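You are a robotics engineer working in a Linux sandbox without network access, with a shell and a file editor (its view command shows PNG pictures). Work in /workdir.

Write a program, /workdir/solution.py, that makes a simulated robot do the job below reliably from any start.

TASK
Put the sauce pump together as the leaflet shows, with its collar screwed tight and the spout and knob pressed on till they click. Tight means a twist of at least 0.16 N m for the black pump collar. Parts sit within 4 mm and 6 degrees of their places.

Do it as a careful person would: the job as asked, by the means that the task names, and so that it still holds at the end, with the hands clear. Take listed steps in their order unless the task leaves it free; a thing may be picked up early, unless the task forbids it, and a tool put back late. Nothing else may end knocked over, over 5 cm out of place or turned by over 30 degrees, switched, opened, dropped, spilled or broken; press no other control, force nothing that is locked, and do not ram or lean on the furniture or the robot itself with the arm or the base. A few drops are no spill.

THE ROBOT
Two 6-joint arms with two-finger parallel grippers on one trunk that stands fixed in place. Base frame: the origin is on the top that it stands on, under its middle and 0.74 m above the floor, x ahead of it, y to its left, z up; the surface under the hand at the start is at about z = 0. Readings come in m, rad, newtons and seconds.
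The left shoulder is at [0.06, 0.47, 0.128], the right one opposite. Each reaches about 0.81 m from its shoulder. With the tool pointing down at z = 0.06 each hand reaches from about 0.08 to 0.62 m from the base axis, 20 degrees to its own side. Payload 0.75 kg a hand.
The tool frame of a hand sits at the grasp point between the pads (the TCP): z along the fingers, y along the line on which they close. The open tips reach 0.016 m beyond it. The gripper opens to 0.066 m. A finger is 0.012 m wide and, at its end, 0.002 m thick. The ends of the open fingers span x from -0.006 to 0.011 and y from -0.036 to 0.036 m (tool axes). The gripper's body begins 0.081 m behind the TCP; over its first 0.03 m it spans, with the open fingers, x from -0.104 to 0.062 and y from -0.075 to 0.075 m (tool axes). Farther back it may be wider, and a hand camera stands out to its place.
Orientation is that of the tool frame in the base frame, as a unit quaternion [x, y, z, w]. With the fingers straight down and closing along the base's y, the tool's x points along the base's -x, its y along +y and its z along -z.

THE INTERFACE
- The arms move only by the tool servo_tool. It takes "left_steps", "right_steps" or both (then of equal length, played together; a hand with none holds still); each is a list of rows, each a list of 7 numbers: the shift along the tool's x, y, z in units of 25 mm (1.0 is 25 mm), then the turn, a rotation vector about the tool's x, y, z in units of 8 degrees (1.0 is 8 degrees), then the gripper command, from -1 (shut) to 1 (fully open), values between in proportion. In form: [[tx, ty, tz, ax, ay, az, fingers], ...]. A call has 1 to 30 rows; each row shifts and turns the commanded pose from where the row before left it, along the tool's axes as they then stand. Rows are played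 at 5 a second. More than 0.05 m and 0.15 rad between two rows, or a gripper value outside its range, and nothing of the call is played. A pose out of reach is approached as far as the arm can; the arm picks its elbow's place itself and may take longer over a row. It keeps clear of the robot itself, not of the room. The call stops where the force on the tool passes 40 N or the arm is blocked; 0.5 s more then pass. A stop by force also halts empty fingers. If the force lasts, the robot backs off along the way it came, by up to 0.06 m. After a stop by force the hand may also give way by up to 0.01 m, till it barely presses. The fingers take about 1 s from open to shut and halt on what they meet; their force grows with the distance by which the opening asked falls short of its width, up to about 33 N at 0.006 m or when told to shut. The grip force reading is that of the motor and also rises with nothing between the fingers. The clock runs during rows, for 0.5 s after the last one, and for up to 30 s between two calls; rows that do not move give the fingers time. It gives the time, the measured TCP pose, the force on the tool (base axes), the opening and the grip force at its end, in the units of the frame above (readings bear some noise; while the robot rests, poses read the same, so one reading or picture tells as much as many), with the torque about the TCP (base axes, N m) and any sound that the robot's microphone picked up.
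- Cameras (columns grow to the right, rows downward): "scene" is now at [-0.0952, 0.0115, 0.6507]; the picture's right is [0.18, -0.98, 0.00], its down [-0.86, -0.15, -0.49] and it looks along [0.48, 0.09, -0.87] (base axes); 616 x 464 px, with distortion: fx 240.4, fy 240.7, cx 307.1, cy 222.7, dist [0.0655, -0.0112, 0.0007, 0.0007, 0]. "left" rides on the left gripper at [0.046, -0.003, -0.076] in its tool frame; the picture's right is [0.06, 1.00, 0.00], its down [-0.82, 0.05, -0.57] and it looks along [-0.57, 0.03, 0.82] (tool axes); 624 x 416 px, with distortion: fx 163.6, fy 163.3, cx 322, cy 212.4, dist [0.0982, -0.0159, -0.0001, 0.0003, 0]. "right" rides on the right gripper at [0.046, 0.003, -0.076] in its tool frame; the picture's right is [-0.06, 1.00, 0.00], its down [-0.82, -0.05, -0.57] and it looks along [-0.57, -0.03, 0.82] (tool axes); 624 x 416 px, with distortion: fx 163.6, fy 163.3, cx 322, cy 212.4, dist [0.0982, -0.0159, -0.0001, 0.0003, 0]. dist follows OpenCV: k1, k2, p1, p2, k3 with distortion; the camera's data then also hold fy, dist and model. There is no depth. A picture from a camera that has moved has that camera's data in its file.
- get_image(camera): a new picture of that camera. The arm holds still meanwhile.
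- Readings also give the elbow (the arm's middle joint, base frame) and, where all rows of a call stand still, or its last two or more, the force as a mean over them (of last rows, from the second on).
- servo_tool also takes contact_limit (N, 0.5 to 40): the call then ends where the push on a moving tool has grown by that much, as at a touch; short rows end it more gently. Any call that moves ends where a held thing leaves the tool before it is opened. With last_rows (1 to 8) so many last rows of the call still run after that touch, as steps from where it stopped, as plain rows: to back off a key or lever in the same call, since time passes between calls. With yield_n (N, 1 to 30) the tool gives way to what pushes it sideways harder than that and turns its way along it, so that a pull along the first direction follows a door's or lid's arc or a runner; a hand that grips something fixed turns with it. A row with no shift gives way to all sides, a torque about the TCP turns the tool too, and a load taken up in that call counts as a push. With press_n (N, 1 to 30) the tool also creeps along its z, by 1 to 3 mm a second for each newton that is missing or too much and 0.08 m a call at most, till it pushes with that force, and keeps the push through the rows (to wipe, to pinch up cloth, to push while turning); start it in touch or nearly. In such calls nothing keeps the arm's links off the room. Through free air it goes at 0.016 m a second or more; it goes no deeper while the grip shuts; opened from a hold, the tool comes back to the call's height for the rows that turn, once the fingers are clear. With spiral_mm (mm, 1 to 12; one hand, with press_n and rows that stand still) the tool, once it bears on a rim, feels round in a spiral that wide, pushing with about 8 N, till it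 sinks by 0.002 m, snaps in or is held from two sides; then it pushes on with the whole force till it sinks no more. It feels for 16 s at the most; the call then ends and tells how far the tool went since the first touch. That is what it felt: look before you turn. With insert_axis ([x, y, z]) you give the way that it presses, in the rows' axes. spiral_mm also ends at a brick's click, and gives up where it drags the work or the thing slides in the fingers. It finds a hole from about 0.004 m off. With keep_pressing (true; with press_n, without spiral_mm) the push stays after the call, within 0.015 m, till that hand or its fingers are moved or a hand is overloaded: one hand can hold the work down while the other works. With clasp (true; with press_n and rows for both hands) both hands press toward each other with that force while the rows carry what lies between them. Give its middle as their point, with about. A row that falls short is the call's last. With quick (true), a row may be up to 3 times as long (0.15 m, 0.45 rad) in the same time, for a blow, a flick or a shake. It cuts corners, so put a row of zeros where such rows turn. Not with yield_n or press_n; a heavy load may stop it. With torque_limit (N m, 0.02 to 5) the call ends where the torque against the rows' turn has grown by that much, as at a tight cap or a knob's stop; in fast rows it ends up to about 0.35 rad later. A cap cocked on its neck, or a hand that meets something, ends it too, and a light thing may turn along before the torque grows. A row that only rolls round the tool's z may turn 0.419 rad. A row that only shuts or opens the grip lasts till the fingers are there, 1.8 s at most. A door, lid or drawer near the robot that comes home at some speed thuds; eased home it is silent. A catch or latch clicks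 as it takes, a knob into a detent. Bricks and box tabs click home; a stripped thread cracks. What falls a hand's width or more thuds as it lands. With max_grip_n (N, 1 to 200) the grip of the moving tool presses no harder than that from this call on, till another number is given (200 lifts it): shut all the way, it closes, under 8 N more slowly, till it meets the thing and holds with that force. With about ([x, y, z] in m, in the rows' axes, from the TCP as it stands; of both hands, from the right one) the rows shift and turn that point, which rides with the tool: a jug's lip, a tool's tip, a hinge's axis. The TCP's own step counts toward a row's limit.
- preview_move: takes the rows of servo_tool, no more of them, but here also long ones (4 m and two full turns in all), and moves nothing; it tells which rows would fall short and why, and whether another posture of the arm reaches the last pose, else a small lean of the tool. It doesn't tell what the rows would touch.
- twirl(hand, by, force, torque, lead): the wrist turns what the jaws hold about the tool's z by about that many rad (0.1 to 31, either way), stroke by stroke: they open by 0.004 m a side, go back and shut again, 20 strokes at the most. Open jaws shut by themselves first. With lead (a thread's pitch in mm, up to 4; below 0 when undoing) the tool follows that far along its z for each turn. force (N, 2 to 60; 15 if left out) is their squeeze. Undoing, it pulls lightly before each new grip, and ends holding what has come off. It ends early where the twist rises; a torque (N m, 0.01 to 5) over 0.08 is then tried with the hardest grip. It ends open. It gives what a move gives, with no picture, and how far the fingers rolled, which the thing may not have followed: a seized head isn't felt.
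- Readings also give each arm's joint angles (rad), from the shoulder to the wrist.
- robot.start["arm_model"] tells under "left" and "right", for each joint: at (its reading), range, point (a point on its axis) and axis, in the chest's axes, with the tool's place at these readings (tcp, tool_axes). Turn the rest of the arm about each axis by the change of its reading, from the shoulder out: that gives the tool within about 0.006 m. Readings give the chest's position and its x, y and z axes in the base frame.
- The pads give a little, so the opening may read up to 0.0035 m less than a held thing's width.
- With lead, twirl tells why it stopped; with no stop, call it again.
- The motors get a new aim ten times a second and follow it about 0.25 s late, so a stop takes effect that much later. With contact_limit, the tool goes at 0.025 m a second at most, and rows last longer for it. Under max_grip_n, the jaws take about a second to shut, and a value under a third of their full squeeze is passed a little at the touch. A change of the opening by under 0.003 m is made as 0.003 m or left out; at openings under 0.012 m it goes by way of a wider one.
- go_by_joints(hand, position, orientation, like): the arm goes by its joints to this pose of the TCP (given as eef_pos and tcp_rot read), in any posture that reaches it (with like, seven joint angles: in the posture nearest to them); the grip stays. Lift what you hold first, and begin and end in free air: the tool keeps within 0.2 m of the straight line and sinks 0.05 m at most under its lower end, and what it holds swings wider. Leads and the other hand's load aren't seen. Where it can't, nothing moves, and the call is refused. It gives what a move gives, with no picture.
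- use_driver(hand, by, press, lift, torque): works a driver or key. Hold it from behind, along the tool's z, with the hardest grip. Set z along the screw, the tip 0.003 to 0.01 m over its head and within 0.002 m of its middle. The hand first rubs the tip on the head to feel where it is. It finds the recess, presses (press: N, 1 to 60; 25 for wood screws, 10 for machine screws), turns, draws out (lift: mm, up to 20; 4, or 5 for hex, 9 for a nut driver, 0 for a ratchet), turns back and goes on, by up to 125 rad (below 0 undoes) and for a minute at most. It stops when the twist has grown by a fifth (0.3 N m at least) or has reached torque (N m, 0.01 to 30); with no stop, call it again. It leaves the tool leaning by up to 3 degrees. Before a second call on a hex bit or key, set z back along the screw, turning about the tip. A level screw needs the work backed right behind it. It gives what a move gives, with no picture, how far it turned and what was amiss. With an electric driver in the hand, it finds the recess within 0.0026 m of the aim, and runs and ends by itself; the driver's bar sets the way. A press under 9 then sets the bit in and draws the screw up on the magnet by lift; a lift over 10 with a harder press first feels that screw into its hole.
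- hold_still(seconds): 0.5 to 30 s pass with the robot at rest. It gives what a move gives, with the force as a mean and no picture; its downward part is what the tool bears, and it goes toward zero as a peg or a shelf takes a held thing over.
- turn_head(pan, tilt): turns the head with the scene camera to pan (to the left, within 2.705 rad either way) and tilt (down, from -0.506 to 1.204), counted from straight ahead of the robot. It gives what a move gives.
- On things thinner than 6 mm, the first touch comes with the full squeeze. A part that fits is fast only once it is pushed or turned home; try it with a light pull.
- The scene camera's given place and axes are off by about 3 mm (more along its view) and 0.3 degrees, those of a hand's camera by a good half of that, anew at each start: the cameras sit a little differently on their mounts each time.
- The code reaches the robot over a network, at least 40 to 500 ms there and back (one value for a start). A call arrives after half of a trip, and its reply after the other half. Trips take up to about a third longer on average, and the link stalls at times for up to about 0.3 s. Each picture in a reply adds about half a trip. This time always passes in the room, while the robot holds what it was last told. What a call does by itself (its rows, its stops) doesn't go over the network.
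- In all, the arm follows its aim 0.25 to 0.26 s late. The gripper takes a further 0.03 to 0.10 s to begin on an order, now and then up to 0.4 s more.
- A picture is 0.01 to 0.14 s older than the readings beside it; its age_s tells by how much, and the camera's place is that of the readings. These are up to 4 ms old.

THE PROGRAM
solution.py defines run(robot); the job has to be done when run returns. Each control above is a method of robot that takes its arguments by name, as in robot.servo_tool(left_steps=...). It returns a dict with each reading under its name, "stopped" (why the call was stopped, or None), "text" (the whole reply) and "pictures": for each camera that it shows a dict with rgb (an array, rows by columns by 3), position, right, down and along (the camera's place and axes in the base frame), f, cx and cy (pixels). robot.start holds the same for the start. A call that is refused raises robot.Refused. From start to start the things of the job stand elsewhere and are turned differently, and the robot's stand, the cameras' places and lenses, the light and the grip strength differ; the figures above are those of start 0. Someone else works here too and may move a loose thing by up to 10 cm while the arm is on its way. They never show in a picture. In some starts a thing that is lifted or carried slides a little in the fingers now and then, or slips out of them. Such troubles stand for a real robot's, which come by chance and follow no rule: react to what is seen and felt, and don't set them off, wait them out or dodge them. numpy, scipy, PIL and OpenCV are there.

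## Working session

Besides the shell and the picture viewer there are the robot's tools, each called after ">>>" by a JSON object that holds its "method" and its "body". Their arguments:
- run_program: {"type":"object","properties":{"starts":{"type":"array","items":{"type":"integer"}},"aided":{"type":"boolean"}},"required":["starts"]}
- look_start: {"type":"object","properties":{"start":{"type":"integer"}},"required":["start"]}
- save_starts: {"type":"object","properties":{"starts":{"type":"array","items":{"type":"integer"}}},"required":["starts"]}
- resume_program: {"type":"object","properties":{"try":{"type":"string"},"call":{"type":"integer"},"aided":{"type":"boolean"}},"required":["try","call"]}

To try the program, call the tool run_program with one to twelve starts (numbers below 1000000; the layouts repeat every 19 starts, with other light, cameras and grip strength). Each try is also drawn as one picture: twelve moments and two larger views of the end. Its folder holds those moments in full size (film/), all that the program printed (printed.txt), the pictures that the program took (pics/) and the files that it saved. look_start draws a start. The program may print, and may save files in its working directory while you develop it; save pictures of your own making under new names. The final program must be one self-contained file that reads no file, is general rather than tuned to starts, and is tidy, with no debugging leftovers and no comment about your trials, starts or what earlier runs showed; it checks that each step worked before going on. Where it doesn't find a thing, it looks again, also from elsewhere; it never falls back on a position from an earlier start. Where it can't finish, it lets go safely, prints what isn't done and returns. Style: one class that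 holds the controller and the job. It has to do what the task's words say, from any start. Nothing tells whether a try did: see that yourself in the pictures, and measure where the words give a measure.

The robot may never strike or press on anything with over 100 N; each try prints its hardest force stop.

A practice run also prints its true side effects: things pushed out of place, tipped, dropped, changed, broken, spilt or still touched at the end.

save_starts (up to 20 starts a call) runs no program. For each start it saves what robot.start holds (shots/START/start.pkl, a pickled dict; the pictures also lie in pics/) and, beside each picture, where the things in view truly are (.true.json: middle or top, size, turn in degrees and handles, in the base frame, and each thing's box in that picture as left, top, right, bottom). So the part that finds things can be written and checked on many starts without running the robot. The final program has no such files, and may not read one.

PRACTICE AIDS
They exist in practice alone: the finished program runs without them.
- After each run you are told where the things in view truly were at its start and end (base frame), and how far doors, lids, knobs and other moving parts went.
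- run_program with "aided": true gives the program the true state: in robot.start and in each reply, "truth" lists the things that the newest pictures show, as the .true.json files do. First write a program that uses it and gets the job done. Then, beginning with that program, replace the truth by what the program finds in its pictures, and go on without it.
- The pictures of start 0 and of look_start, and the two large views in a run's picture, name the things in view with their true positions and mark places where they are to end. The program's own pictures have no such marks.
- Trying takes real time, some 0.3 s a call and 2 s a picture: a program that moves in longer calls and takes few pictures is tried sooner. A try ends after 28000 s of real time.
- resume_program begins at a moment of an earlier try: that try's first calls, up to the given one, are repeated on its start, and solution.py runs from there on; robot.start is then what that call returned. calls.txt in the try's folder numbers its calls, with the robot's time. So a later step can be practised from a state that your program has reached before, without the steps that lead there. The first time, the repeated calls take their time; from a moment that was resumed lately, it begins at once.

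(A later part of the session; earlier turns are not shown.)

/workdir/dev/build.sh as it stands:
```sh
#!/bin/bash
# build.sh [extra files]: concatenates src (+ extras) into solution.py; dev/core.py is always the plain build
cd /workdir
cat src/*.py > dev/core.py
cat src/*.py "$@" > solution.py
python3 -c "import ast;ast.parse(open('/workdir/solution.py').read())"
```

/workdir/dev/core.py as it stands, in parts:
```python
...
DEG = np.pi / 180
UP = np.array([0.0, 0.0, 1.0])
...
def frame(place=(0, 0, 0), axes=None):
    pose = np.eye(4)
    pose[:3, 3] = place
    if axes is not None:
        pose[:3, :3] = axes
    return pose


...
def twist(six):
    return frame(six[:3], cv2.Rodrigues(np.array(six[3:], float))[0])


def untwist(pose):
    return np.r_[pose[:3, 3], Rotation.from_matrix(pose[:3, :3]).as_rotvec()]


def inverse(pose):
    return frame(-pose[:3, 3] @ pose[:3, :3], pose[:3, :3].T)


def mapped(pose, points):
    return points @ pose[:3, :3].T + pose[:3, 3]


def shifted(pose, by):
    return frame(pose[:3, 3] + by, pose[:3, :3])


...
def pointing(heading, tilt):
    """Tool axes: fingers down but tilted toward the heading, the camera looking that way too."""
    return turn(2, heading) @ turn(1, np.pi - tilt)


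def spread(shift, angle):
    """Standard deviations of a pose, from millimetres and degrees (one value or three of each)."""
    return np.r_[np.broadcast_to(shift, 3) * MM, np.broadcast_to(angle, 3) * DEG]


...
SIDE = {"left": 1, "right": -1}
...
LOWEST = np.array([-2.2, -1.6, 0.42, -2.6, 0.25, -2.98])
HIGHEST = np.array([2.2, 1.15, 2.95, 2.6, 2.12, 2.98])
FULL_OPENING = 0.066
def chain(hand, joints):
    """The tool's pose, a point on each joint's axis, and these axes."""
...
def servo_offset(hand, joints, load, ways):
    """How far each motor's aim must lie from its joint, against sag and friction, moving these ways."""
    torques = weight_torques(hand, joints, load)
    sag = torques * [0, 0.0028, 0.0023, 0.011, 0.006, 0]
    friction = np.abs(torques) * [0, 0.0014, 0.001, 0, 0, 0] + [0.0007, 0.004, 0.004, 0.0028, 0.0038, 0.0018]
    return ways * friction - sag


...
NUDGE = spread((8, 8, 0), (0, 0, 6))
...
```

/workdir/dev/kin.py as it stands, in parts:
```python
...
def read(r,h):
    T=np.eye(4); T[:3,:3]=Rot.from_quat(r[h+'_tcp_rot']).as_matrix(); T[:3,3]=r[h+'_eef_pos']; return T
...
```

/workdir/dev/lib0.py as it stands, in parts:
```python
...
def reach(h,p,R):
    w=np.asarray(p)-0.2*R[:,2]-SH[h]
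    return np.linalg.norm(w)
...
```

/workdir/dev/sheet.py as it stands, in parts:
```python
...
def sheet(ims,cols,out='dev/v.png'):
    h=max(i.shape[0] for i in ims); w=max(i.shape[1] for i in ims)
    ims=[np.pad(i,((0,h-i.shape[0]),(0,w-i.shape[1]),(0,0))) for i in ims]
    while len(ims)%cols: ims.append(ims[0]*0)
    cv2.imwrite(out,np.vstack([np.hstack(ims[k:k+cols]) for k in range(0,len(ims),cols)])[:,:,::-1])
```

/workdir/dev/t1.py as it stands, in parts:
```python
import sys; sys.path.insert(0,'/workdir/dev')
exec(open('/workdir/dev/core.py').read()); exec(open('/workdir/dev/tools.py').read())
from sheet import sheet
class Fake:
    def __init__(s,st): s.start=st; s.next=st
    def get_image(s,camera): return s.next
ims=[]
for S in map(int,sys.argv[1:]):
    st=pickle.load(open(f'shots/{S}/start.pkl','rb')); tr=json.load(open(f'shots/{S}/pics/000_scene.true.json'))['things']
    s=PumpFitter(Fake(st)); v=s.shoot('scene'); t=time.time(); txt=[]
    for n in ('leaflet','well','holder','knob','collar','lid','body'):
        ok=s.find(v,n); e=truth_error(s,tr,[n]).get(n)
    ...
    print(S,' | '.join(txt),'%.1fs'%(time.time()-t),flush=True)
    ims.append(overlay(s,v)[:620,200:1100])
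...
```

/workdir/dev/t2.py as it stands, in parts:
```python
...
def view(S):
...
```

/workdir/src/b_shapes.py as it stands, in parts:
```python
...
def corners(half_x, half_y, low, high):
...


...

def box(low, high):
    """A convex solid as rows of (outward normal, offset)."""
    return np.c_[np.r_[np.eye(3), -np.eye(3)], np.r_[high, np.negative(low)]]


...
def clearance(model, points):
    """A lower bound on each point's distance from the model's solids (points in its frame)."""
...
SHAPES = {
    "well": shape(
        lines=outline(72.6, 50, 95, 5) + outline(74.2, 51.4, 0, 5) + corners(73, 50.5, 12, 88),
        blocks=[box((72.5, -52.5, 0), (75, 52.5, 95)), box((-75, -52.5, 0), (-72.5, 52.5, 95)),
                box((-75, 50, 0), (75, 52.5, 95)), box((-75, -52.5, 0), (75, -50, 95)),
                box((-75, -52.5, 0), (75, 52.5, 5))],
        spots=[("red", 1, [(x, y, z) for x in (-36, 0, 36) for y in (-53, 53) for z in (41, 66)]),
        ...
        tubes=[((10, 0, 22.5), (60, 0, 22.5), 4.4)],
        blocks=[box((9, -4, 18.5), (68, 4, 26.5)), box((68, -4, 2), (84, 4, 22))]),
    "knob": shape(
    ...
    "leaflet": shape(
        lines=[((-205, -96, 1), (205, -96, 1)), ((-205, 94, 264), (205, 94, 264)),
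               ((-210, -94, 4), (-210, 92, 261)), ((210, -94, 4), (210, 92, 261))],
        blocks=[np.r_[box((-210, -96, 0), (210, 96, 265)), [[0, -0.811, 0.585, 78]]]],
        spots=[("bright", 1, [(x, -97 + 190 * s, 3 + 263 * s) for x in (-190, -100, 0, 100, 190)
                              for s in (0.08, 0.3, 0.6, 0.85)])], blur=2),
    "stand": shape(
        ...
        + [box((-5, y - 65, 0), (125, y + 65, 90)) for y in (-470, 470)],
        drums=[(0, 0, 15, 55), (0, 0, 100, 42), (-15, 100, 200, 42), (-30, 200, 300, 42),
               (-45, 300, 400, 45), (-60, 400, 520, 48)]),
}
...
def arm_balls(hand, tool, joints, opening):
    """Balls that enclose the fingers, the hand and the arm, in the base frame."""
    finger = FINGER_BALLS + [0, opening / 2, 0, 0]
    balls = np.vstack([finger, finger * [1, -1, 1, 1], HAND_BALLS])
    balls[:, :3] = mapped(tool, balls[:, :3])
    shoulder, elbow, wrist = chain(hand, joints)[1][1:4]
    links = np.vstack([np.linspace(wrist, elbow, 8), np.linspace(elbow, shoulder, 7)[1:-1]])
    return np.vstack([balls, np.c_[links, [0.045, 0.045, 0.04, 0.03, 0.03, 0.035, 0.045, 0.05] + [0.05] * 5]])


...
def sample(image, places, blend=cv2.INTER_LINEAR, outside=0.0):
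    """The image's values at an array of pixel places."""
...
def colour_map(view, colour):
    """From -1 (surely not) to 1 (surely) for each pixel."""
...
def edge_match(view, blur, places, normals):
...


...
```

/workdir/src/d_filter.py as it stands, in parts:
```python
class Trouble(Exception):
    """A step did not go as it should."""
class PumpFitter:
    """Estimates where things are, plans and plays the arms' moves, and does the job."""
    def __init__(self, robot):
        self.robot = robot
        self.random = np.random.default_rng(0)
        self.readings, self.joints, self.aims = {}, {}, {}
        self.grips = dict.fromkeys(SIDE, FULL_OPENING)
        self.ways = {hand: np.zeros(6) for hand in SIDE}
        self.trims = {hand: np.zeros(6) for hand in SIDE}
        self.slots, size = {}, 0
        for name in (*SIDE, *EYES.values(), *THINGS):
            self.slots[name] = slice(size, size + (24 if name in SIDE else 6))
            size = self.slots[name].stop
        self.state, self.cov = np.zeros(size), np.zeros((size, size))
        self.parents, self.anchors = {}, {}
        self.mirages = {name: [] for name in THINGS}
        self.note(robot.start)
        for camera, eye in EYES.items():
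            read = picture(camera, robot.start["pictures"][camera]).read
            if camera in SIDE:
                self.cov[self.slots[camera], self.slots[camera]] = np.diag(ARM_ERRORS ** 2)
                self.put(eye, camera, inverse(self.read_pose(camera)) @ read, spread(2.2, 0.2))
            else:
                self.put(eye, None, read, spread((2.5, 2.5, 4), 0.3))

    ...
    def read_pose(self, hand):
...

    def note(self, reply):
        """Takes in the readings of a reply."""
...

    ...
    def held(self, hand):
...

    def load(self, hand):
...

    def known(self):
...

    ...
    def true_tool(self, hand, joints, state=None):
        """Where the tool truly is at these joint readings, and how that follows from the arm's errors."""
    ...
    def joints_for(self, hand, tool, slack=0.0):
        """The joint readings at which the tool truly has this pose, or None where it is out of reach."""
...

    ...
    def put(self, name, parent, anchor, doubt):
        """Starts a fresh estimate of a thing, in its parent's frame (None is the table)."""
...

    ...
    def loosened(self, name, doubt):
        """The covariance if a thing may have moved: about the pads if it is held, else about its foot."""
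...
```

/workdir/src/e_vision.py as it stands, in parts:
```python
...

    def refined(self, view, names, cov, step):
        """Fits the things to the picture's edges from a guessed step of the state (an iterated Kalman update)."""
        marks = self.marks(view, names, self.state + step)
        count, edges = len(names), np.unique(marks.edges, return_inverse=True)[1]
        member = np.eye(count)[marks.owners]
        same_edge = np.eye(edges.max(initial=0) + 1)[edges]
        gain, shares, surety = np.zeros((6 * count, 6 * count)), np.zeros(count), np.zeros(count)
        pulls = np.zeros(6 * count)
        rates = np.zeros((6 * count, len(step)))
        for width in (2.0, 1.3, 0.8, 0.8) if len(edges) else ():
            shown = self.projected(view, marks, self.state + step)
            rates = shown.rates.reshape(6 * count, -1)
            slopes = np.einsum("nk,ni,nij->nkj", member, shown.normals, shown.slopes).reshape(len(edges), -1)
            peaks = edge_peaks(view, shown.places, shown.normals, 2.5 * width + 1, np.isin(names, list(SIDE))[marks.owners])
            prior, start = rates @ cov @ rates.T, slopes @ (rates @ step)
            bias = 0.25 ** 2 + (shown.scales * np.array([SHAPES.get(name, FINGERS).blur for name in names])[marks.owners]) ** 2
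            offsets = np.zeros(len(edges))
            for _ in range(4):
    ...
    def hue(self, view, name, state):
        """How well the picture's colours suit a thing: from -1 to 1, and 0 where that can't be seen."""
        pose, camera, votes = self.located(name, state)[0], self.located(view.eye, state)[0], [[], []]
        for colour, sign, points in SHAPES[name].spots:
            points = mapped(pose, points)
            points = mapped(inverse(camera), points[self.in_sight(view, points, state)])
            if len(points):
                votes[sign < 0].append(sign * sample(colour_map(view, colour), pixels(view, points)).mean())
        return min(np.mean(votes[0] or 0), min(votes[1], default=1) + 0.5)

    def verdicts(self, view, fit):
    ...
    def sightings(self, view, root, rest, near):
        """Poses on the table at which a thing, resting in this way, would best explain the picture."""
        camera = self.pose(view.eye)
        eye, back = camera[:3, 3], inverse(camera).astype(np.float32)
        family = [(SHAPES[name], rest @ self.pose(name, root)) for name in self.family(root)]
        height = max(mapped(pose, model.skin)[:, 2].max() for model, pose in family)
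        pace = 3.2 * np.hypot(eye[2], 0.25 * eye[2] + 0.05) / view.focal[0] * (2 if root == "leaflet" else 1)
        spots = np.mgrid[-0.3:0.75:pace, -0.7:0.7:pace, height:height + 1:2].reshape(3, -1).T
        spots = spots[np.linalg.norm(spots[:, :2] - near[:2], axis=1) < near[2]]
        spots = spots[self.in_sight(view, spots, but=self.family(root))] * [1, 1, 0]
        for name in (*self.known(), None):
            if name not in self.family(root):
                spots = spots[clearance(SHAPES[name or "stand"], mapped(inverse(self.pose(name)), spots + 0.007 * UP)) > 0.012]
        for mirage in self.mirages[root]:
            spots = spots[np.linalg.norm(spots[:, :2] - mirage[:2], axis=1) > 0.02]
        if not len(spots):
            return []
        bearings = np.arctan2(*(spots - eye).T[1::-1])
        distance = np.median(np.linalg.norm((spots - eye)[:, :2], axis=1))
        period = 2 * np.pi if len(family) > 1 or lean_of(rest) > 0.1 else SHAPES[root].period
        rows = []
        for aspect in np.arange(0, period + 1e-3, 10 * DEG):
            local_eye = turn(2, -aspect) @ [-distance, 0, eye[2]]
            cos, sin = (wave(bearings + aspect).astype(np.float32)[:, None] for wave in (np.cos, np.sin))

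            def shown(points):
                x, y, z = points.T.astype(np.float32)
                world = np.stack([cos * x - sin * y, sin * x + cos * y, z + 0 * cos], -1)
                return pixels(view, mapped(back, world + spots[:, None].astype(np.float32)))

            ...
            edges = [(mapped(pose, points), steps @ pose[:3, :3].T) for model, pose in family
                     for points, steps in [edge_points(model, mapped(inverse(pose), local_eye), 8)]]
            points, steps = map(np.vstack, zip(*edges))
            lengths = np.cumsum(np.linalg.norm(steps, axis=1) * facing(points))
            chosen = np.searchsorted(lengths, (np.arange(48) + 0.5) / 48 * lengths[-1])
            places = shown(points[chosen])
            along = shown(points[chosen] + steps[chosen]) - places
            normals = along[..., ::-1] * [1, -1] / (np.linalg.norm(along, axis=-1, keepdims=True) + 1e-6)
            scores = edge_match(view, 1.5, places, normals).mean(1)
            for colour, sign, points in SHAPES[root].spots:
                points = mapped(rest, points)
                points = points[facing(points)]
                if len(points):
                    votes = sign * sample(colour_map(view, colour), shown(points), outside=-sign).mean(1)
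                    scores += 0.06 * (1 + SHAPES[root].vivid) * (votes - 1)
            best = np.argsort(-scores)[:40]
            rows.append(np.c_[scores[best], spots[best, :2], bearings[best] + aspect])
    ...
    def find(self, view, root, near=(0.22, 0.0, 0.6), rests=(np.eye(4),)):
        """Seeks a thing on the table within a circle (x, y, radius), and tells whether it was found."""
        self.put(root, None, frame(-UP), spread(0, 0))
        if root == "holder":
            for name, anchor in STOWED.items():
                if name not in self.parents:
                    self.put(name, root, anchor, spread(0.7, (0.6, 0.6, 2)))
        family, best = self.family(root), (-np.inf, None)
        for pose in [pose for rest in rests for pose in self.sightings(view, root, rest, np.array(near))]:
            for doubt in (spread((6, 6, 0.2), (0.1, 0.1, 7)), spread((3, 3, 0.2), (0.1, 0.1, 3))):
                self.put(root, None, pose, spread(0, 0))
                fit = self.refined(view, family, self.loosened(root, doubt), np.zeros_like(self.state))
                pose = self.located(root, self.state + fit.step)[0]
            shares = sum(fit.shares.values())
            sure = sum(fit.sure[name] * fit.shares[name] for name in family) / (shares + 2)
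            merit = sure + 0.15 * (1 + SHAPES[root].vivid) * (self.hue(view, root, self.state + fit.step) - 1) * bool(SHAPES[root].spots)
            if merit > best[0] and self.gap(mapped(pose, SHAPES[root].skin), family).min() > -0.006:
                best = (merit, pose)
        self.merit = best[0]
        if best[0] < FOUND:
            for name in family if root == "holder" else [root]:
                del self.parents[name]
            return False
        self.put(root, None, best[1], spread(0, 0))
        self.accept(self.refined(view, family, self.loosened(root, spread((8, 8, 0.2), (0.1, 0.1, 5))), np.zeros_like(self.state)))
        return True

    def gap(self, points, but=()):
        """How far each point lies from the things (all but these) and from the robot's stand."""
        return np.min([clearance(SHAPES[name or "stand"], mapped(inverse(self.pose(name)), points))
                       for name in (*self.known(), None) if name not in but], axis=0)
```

View /workdir/dev/v.png

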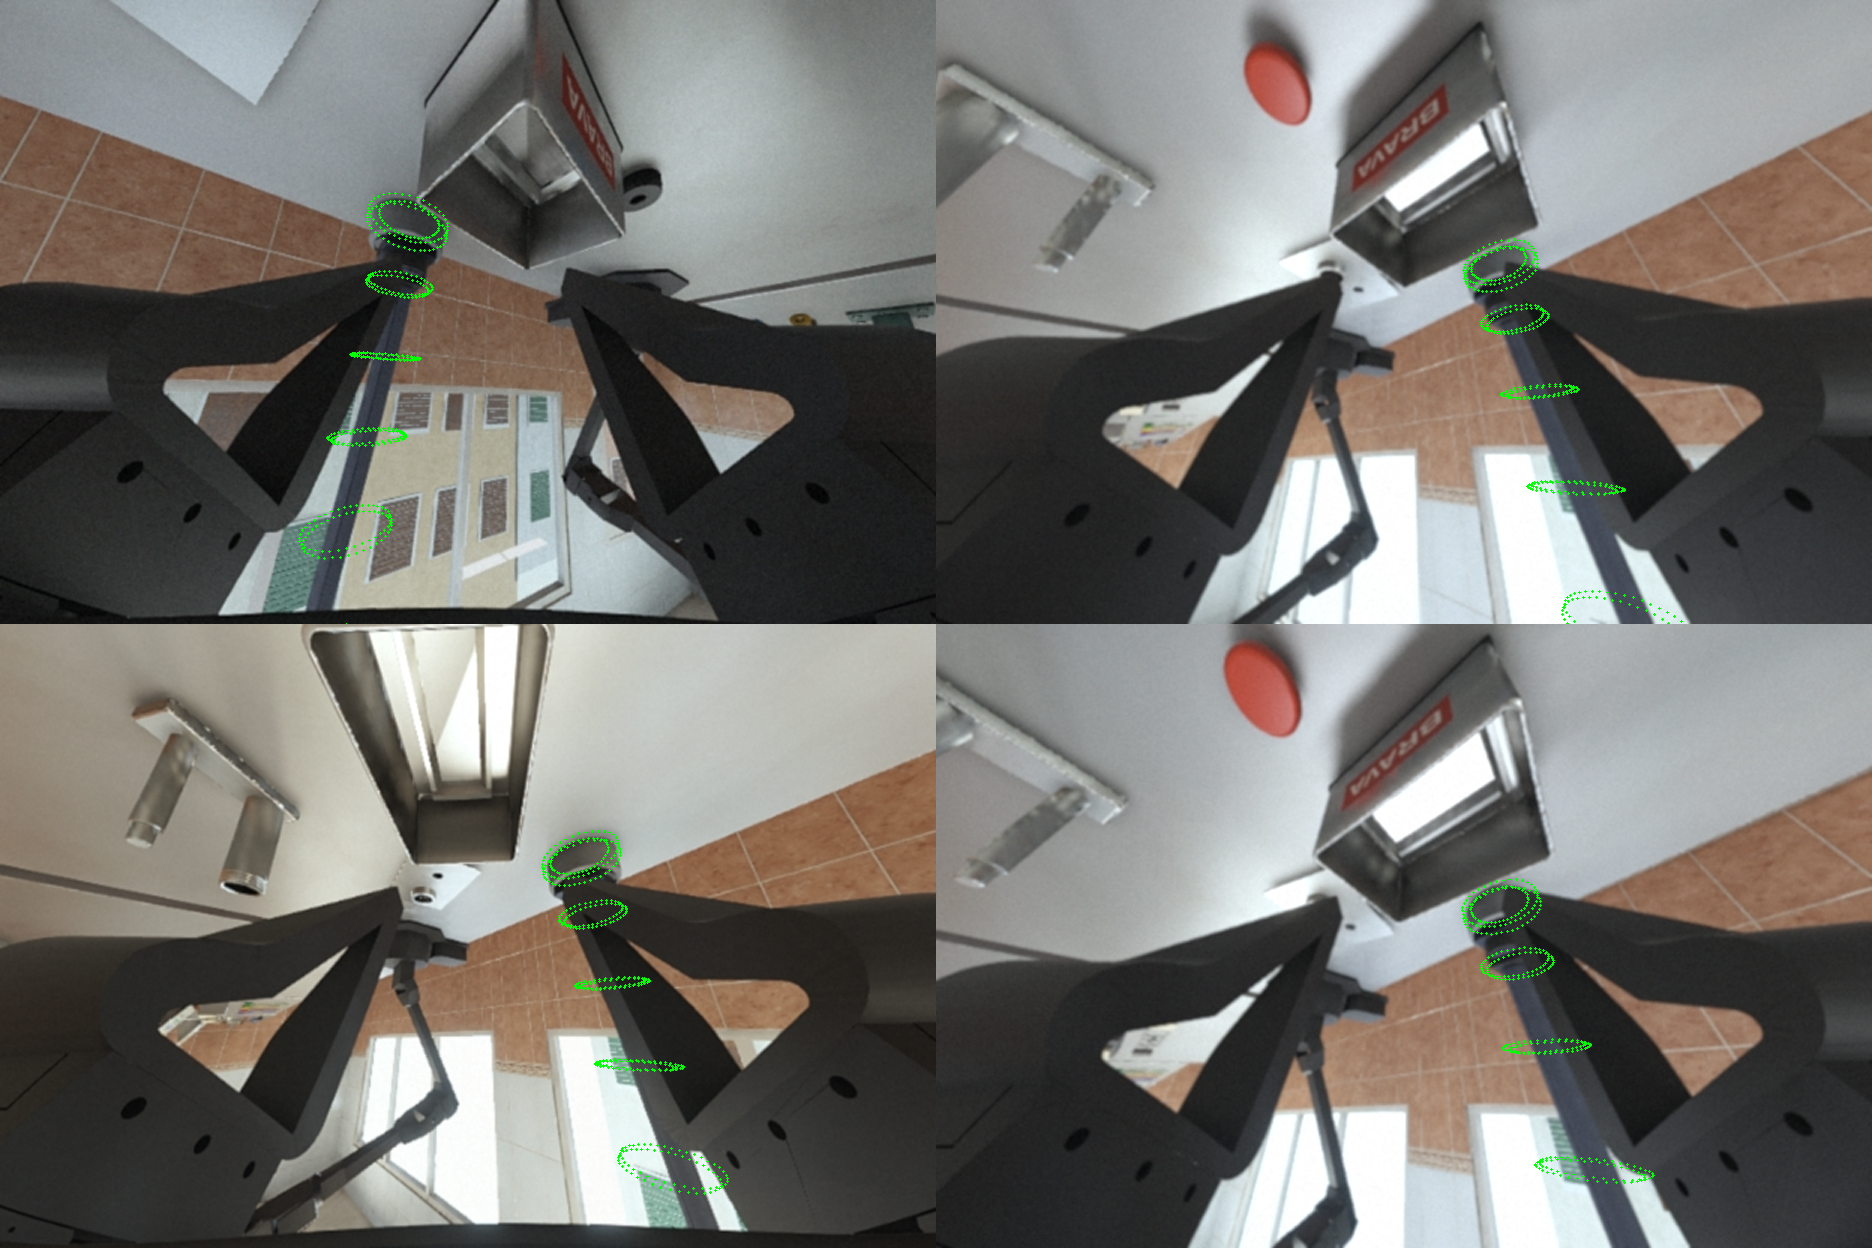

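```bash
cd /workdir && python3 - <<'EOF'
s=open('/workdir/src/b_shapes.py').read()
def rep(a,b):
    global s
    assert s.count(a)==1,(a,s.count(a))
    s=s.replace(a,b)
rep('''corners(73, 50.5, 12, 88),
        blocks=[box((72.5, -52.5, 0), (75, 52.5, 95)), box((-75, -52.5, 0), (-72.5, 52.5, 95)),
                box((-75, 50, 0), (75, 52.5, 95)), box((-75, -52.5, 0), (75, -50, 95)),
                box((-75, -52.5, 0), (75, 52.5, 5))],''','''corners(73.2, 50.7, 12, 88),
        blocks=[box((71.9, -50.7, 0), (73.2, 50.7, 95)), box((-73.2, -50.7, 0), (-71.9, 50.7, 95)),
                box((-73.2, 49.4, 0), (73.2, 50.7, 95)), box((-73.2, -50.7, 0), (73.2, -49.4, 95)),
                box((-73.2, -50.7, 0), (73.2, 50.7, 5))],''')
rep("box((9, -4, 18.5), (68, 4, 26.5))","box((9, -3.3, 19.2), (68, 3.3, 25.8))")
rep('''        lines=[((-205, -96, 1), (205, -96, 1)), ((-205, 94, 264), (205, 94, 264)),
               ((-210, -94, 4), (-210, 92, 261)), ((210, -94, 4), (210, 92, 261))],
        blocks=[np.r_[box((-210, -96, 0), (210, 96, 265)), [[0, -0.811, 0.585, 78]]]],
        spots=[("bright", 1, [(x, -97 + 190 * s, 3 + 263 * s) for x in (-190, -100, 0, 100, 190)
                              for s in (0.08, 0.3, 0.6, 0.85)])], blur=2),''','''        lines=[(sheet(x, rise), sheet(x + 103, rise)) for x in (-208, -104, 0, 104) for rise in (0, 1)]
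        + [(sheet(x, rise), sheet(x, rise + 0.33)) for x in (-210, 210) for rise in (0, 0.33, 0.67)],
        blocks=[np.r_[box((-210, -96, 0), (210, 96, 264)), [[0, -0.863, 0.505, 80]]]],
        spots=[("bright", 1, [sheet(x, rise) for x in (-195, -100, 0, 100, 195) for rise in (0.06, 0.3, 0.6, 0.96)])],
        vivid=True, blur=2),''')
rep('''def box(low, high):''','''def sheet(x, rise):
    """A point of the leaflet's face, which leans back."""
    return x, -92 + 153.5 * rise, 2 + 262 * rise


def box(low, high):''')
rep('''        drums=[(0, 0, 15, 55), (0, 0, 100, 42), (-15, 100, 200, 42), (-30, 200, 300, 42),
               (-45, 300, 400, 45), (-60, 400, 520, 48)]),''','''        drums=[(0, 0, 45, 53), (0, 45, 100, 38)] + [(2 - 0.26 * z, z, z + 110, 31) for z in (100, 200, 300, 400)]),''')
rep('''np.linspace(elbow, shoulder, 7)[1:-1]])''','''np.linspace(elbow, shoulder, 7)[1:5]])''')
rep("+ [0.05] * 5]","+ [0.05] * 4]")
open('/workdir/src/b_shapes.py','w').write(s)
s=open('/workdir/src/e_vision.py').read()
rep('''        pace = 3.2 * np.hypot(eye[2], 0.25 * eye[2] + 0.05) / view.focal[0] * (2 if root == "leaflet" else 1)
''','''        size = max(np.abs(mapped(pose, model.skin)[:, :2]).max() for model, pose in family)
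        blur = 1.5 if size < 0.15 else 4
        pace = 2.3 * blur * (eye[2] + 0.03) / view.focal[0]
''')
rep("np.arange(0, period + 1e-3, 10 * DEG)","np.arange(0, period + 1e-3, min(pace / size, 15 * DEG))")
rep("scores = edge_match(view, 1.5, places, normals).mean(1)","scores = edge_match(view, blur, places, normals).mean(1) * blur / 1.5")
rep('''                if len(points):
                    votes = sign * sample(colour_map(view, colour), shown(points), outside=-sign).mean(1)
                    scores += 0.06 * (1 + SHAPES[root].vivid) * (votes - 1)
''','''                votes = sign * sample(colour_map(view, colour), shown(points)).mean(1) if len(points) else -sign
                scores += 0.06 * (1 + SHAPES[root].vivid) * (votes - 1)
''')
rep('''            for doubt in (spread((6, 6, 0.2), (0.1, 0.1, 7)), spread((3, 3, 0.2), (0.1, 0.1, 3))):
                self.put(root, None, pose, spread(0, 0))
                fit = self.refined(view, family, self.loosened(root, doubt), np.zeros_like(self.state))
''','''            for wide in (2.0 + 2 * (root == "leaflet"), 1.5):
                self.put(root, None, pose, spread(0, 0))
                fit = self.refined(view, family, self.loosened(root, NUDGE), np.zeros_like(self.state), wide)
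''')
rep("def refined(self, view, names, cov, step):","def refined(self, view, names, cov, step, wide=2.0):")
rep("for width in (2.0, 1.3, 0.8, 0.8) if","for width in (wide, 0.65 * wide, 0.8, 0.8) if")
rep("self.loosened(root, spread((8, 8, 0.2), (0.1, 0.1, 5)))","self.loosened(root, NUDGE)")
rep('''        return np.min([clearance(SHAPES[name or "stand"], mapped(inverse(self.pose(name)), points))
                       for name in (*self.known(), None) if name not in but], axis=0)''','''        return np.min([clearance(SHAPES[name or "stand"], mapped(inverse(self.pose(name)), points))
                       for name in (*self.known(), None) if name is None or name not in but], axis=0)''')
open('/workdir/src/e_vision.py','w').write(s)
EOF
cat > src/f_motion.py <<'EOF'
    # ----------------------------------------------------------------------------------- motion

    def play(self, hand, aims, **options):
        """Sends the motors' aim through these poses, five a second."""
        rows = []
        for aim in aims:
            step = untwist(inverse(self.aims[hand]) @ aim) / spread(25, 8)
            rows.append([*step.tolist(), float(2 * self.grips[hand] / FULL_OPENING - 1)])
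            self.aims[hand] = aim
        for first in range(0, len(rows), 30):
            reply = self.note(self.robot.servo_tool(**{hand + "_steps": rows[first:first + 30]}, **options))
            if reply["stopped"] or set(options) - {"max_grip_n"}:
                self.lose_aim(hand)
            if reply["stopped"]:
                break
        return reply

    def aim_for(self, hand, joints):
        return joints + self.trims[hand] + servo_offset(hand, joints, self.load(hand), self.ways[hand])

    def lose_aim(self, hand):
        """After the robot has moved the aim by itself, it is known only roughly."""
        self.astray.add(hand)
        self.ways[hand][:] = self.trims[hand][:] = 0
        self.aims[hand] = chain(hand, self.aim_for(hand, self.joints[hand]))[0]

    def regain_aim(self, hand):
        """Sets the aim outright, where the tool hangs in free air."""
        self.lose_aim(hand)
        aim = self.aims[hand]
        self.note(self.robot.go_by_joints(hand=hand, position=aim[:3, 3].tolist(),
                                          orientation=Rotation.from_matrix(aim[:3, :3]).as_quat().tolist(),
                                          like=np.insert(self.joints[hand], 2, 0).tolist()))
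        self.astray.discard(hand)

    def glide(self, hand, path, speed, free=True):
        """Moves through joint angles, aiming ahead by the sag and friction. In free air, what is missed trims the aim."""
        path = np.array(path)
        tools = [chain(hand, joints)[0] for joints in path]
        steps = np.array([untwist(inverse(a) @ b) for a, b in zip(tools, tools[1:])])
        turning = min(0.42, 4 * speed)
        times = np.r_[0, np.cumsum(np.max([np.linalg.norm(steps[:, :3], axis=1) / speed,
                                           np.linalg.norm(steps[:, 3:], axis=1) / turning,
                                           np.abs(np.diff(path, axis=0)).max(1) / 0.6], axis=0))]
        shares = np.linspace(0, 1, int(5 * times[-1]) + 3)
        shares = (shares - np.sin(2 * np.pi * shares) / (4 * np.pi)) * times[-1]
        path = np.array([np.interp(shares, times, column) for column in path.T]).T
        aims = []
        for before, joints in zip(path, path[1:]):
            self.ways[hand] = np.clip(self.ways[hand] + (joints - before) / 0.0015, -1, 1)
            aims.append(chain(hand, self.aim_for(hand, joints))[0])
        reply = self.play(hand, aims + aims[-1:])
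        if reply["stopped"] and free:
            raise Trouble(f"the {hand} arm was stopped: {reply['stopped']}")
        if free:
            self.trims[hand] += np.clip(path[-1] - self.joints[hand], -0.02, 0.02)
        return reply

    def straight(self, hand, start, end):
        """Joint angles along a straight move of the tool, or None where it leaves the arm's reach."""
        step = untwist(inverse(start) @ end)
        count = int(max(np.linalg.norm(step[:3]) / 0.01, np.linalg.norm(step[3:]) / 0.08)) + 2
        path = [self.joints_for(hand, start @ twist(step * share), 0.04) for share in np.linspace(0, 1, count)]
        if any(joints is None for joints in path) or np.abs(np.diff(path, axis=0)).max() > 0.5:
            return None
        return path

    def slide(self, hand, tool, speed=0.04, start=None):
        """Moves the tool straight to a pose; through free air, unless it goes on from an earlier goal (start)."""
        path = self.straight(hand, self.pose(hand) if start is None else start, tool)
        if path is None:
            raise Trouble(f"a pose is out of the {hand} arm's reach")
        return self.glide(hand, path, speed, start is None)

    def room(self, hand, path, opening=None, carried=None, but=()):
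        """The least gap between an arm, with what it carries (name, pose in the tool), and the rest, along a path."""
        rows = []
        for joints in path:
            balls = self.balls(hand, joints, opening)
            if carried:
                skin = mapped(self.true_tool(hand, joints)[0] @ carried[1], SHAPES[carried[0]].skin)
                balls = np.vstack([balls, np.c_[skin, np.zeros(len(skin))]])
            rows.append(balls)
        balls = np.vstack(rows)
        gaps = self.gap(balls[:, :3], (*but, carried and carried[0]))
        if None not in but:
            gaps = np.minimum(gaps, balls[:, 2])
        return (gaps - balls[:, 3]).reshape(len(rows), -1).min(1)

    def travel(self, hand, tool):
        """Goes to a pose by a way that keeps clear of everything."""
        if hand in self.astray:
            self.regain_aim(hand)
        name, start, goal = self.held(hand), self.joints[hand], self.joints_for(hand, tool, 0.04)
        if goal is None:
            raise Trouble(f"a pose is out of the {hand} arm's reach")
        carried = name and (name, self.pose(name, hand))
        opening = max(self.grips[hand], self.readings[hand + "_gripper_width"])
        ends = self.room(hand, [start, goal], opening, carried)

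        def raised(pose, by, back):
            return self.straight(hand, pose, shifted(pose, by * UP - back * pose[:3, 2])) if by + back else []

        def ways():
            lifts = [(0, 0), (0.04, 0), (0, 0.04), (0.09, 0), (0.05, 0.05), (0.16, 0), (0.1, 0.08)]
            outs, ins = ([(sum(lift), path) for lift in lifts for path in [raised(pose, *lift)] if path is not None]
                         for pose in (self.pose(hand), tool))
            pairs = sorted(((a + b, out, into[::-1]) for a, out in outs for b, into in ins), key=lambda pair: pair[0])
            for _, out, into in pairs:
                yield [start, *out, *into, goal]
            for _ in range(150):
                _, out, into = pairs[self.random.integers(len(pairs))]
                via = (start + goal) / 2 + self.random.normal([0, -0.25, 0, 0, -0.1, 0], [0.4, 0.3, 0.3, 0.3, 0.3, 0.6])
                yield [start, *out, np.clip(via, LOWEST, HIGHEST), *into, goal]

        best = (-np.inf, None)
        for way in ways():
            path = [start] + [joints for a, b in zip(way, way[1:])
                              for joints in np.linspace(a, b, int(np.abs(b - a).max() / 0.05) + 2)[1:]]
            places = np.array([self.true_tool(hand, joints)[0][:3, 3] for joints in path])
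            wanted = np.minimum(0.03, np.minimum(*(gap - 0.001 + 0.15 * np.linalg.norm(places - place, axis=1)
                                                   for gap, place in zip(ends, places[[0, -1]]))))
            margin = (self.room(hand, path, opening, carried) - wanted).min()
            best = max(best, (margin, path), key=lambda pair: pair[0])
            if margin > -0.001:
                break
        if best[0] < -0.012:
            raise Trouble(f"no clear way was found for the {hand} arm")
        self.glide(hand, best[1], 0.1 if name else 0.14)

    def squeeze(self, hand, opening, force=200):
        """Sets the fingers, and gives the opening that they come to."""
        self.grips[hand] = opening
        self.play(hand, [self.aims[hand]] * 7, max_grip_n=force)
        return self.readings[hand + "_gripper_width"]

    def park(self, hand):
        """Takes a hand out of the way of the other, and out of the scene camera's view."""
        rest = frame((0.26, 0.5 * SIDE[hand], 0.33), pointing(0, 0))
        if np.linalg.norm(self.pose(hand)[:3, 3] - rest[:3, 3]) > 0.05:
            self.travel(hand, rest)

EOF
python3 - <<'EOF'
s=open('/workdir/src/d_filter.py').read()
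s=s.replace('''        self.readings, self.joints, self.aims = {}, {}, {}
''','''        self.readings, self.joints, self.aims, self.astray = {}, {}, {}, set(SIDE)
''')
open('/workdir/src/d_filter.py','w').write(s)
EOF
cat > dev/x1.py <<'EOF'

def run(robot):
    s=PumpFitter(robot); log=[]
    g0=s.glide
    def glide(hand,path,speed,free=True):
        r=g0(hand,path,speed,free); e=untwist(inverse(chain(hand,path[-1])[0])@s.read_pose(hand))
        print('glide',hand,'%.1f'%r['time_s'],np.round(e/spread(1,1),2),'trim',np.round(s.trims[hand]*1e3,1)); return r
    s.glide=glide
    def pic(c):
        o=robot.get_image(camera=c); log.append((c,dict(s.readings),o))
    for h in SIDE: s.park(h)
    s.note(robot.turn_head(pan=0.,tilt=1.1)); pic('scene')
    for h in SIDE:
        k=SIDE[h]
        for p,hd,t in (((.2,.25,.3),-20,0),((.28,.16,.29),-100,15),((.2,.15,.28),10,20),((.3,.1,.28),-50,-5)):
            try: s.travel(h,frame((p[0],k*p[1],p[2]),pointing(k*hd*DEG,t*DEG))); pic(h)
            except Trouble as e: print(e)
        s.park(h)
    st={k:v for k,v in robot.start.items()}
    pickle.dump((st,[(c,{k:v for k,v in r.items() if k!='pictures'},o) for c,r,o in log]),open('survey.pkl','wb'))
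EOF
dev/build.sh dev/tools.py dev/x1.py; sed -i 's/from sheet import sheet/from sheet import sheet as tile/; s/^sheet(/tile(/' dev/t1.py; python3 dev/t1.py 0 13 17 4
```

```text
0 leaflet 0.78 2/-0 | well 0.76 1/0 | holder 0.86 1/-0 | knob 0.80 1/0 | collar 0.80 1/0 | lid 0.83 0/-0 | body 0.86 1/1 7.4s
13 leaflet 0.52 342/178 BAD | well 0.59 2/0 | holder 0.29 - | knob 0.83 2/0 | collar 0.82 1/0 | lid 0.87 3/-0 | body 0.85 1/-0 7.4s
17 leaflet 0.74 4/1 | well 0.74 4/1 | holder 0.86 5/0 | knob 0.82 4/0 | collar 0.82 4/0 | lid 0.87 4/-0 | body 0.83 5/0 11.8s
4 leaflet 0.77 5/-0 | well 0.70 4/0 | holder 0.81 5/0 | knob 0.82 5/0 | collar 0.84 4/0 | lid 0.86 4/-0 | body 0.87 4/-0 12.2s
```

>>> {"method": "run_program", "body": {"starts": [4], "aided": true}}

```text
start 4: the program ran to its end; ended at 59 s after 24 calls; force stops 0; side effects: none; picture: runs/007_start4/film.png
truly, at the start (base frame, m): steel sauce well middle [0.158, -0.041, 0.048], turned 77.0 degrees; pump body middle [0.293, 0.139, 0.057], turned 66.0 degrees; pump lid middle [0.142, 0.186, 0.012], turned 110.0 degrees; pump plunger middle [0.361, -0.214, 0.078], turned -106.0 degrees; black pump collar middle [0.139, -0.315, 0.01], turned -157.0 degrees; pump spout middle [0.338, -0.298, 0.05], turned -106.0 degrees; red pump knob middle [0.292, -0.115, 0.014], turned -113.0 degrees; pump parts holder middle [0.353, -0.243, 0.026], turned -106.0 degrees; leaflet middle [0.534, 0.006, 0.133], turned -89.0 degrees
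truly, at the end (base frame, m): steel sauce well middle [0.158, -0.041, 0.048], turned 77.0 degrees; pump body middle [0.293, 0.139, 0.057], turned 66.0 degrees; pump lid middle [0.142, 0.186, 0.012], turned 110.0 degrees; pump plunger middle [0.361, -0.214, 0.078], turned -106.0 degrees; black pump collar middle [0.139, -0.315, 0.01], turned -157.0 degrees; pump spout middle [0.338, -0.298, 0.05], turned -106.0 degrees; red pump knob middle [0.292, -0.115, 0.014], turned -113.0 degrees; pump parts holder middle [0.353, -0.243, 0.026], turned -106.0 degrees
glide left 3.4 [-0.3  -1.1  -0.1   0.    0.34 -0.  ] trim [-6.4 -4.2  3.4  0.9 -5.1 -6.1]
glide right 7.5 [ 0.2  -0.6   0.1   0.11  0.11  0.  ] trim [ 0.8 -0.6  0.1  2.4 -1.2  1.7]
glide left 12.8 [-0.99  1.96 -0.2   0.25  0.07 -0.19] trim [ 5.1 -2.1  2.1 -3.4 -4.5  1.1]
glide left 17.9 [-1.56 -0.82  0.62 -0.14  0.01  0.24] trim [-1.1 -2.1  1.5 -0.7 -0.9 -0.5]
glide left 24.6 [-0.39  0.56 -0.18  0.09  0.12 -0.15] trim [ 1.   0.6 -0.  -3.   0.3 -0.9]
glide left 29.2 [-0.32 -0.33  0.88 -0.19  0.28 -0.16] trim [-0.8 -4.5  4.8 -0.2 -4.6 -4.4]
glide left 34.3 [-0.4  -0.9   0.5  -0.23 -0.34  0.34] trim [-8.5 -0.8  0.3  3.1  2.6 -5. ]
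glide right 37.8 [ 0.56 -0.65 -0.4  -0.4   0.28  0.3 ] trim [ 8.   2.  -0.9 -6.3 -2.4  1.6]
glide right 43.0 [-2.22  1.88  1.63  0.18  0.42 -0.25] trim [-5.5  0.6 -1.4  3.6 -0.2 -6.6]
glide right 49.5 [-1.82 -0.64 -0.51  0.07  0.1  -0.22] trim [ 0.   1.2  2.1  2.  -3.5  3.7]
glide right 54.1 [-0.    1.14  0.5   0.02  0.08  0.26] trim [-2.6  0.2  1.8  2.  -3.6 -3.3]
glide right 59.3 [-0.2  -1.2  -0.1  -0.   -0.11 -0.23] trim [ 3.4  0.1  2.2  1.7 -2.   6.6]
```

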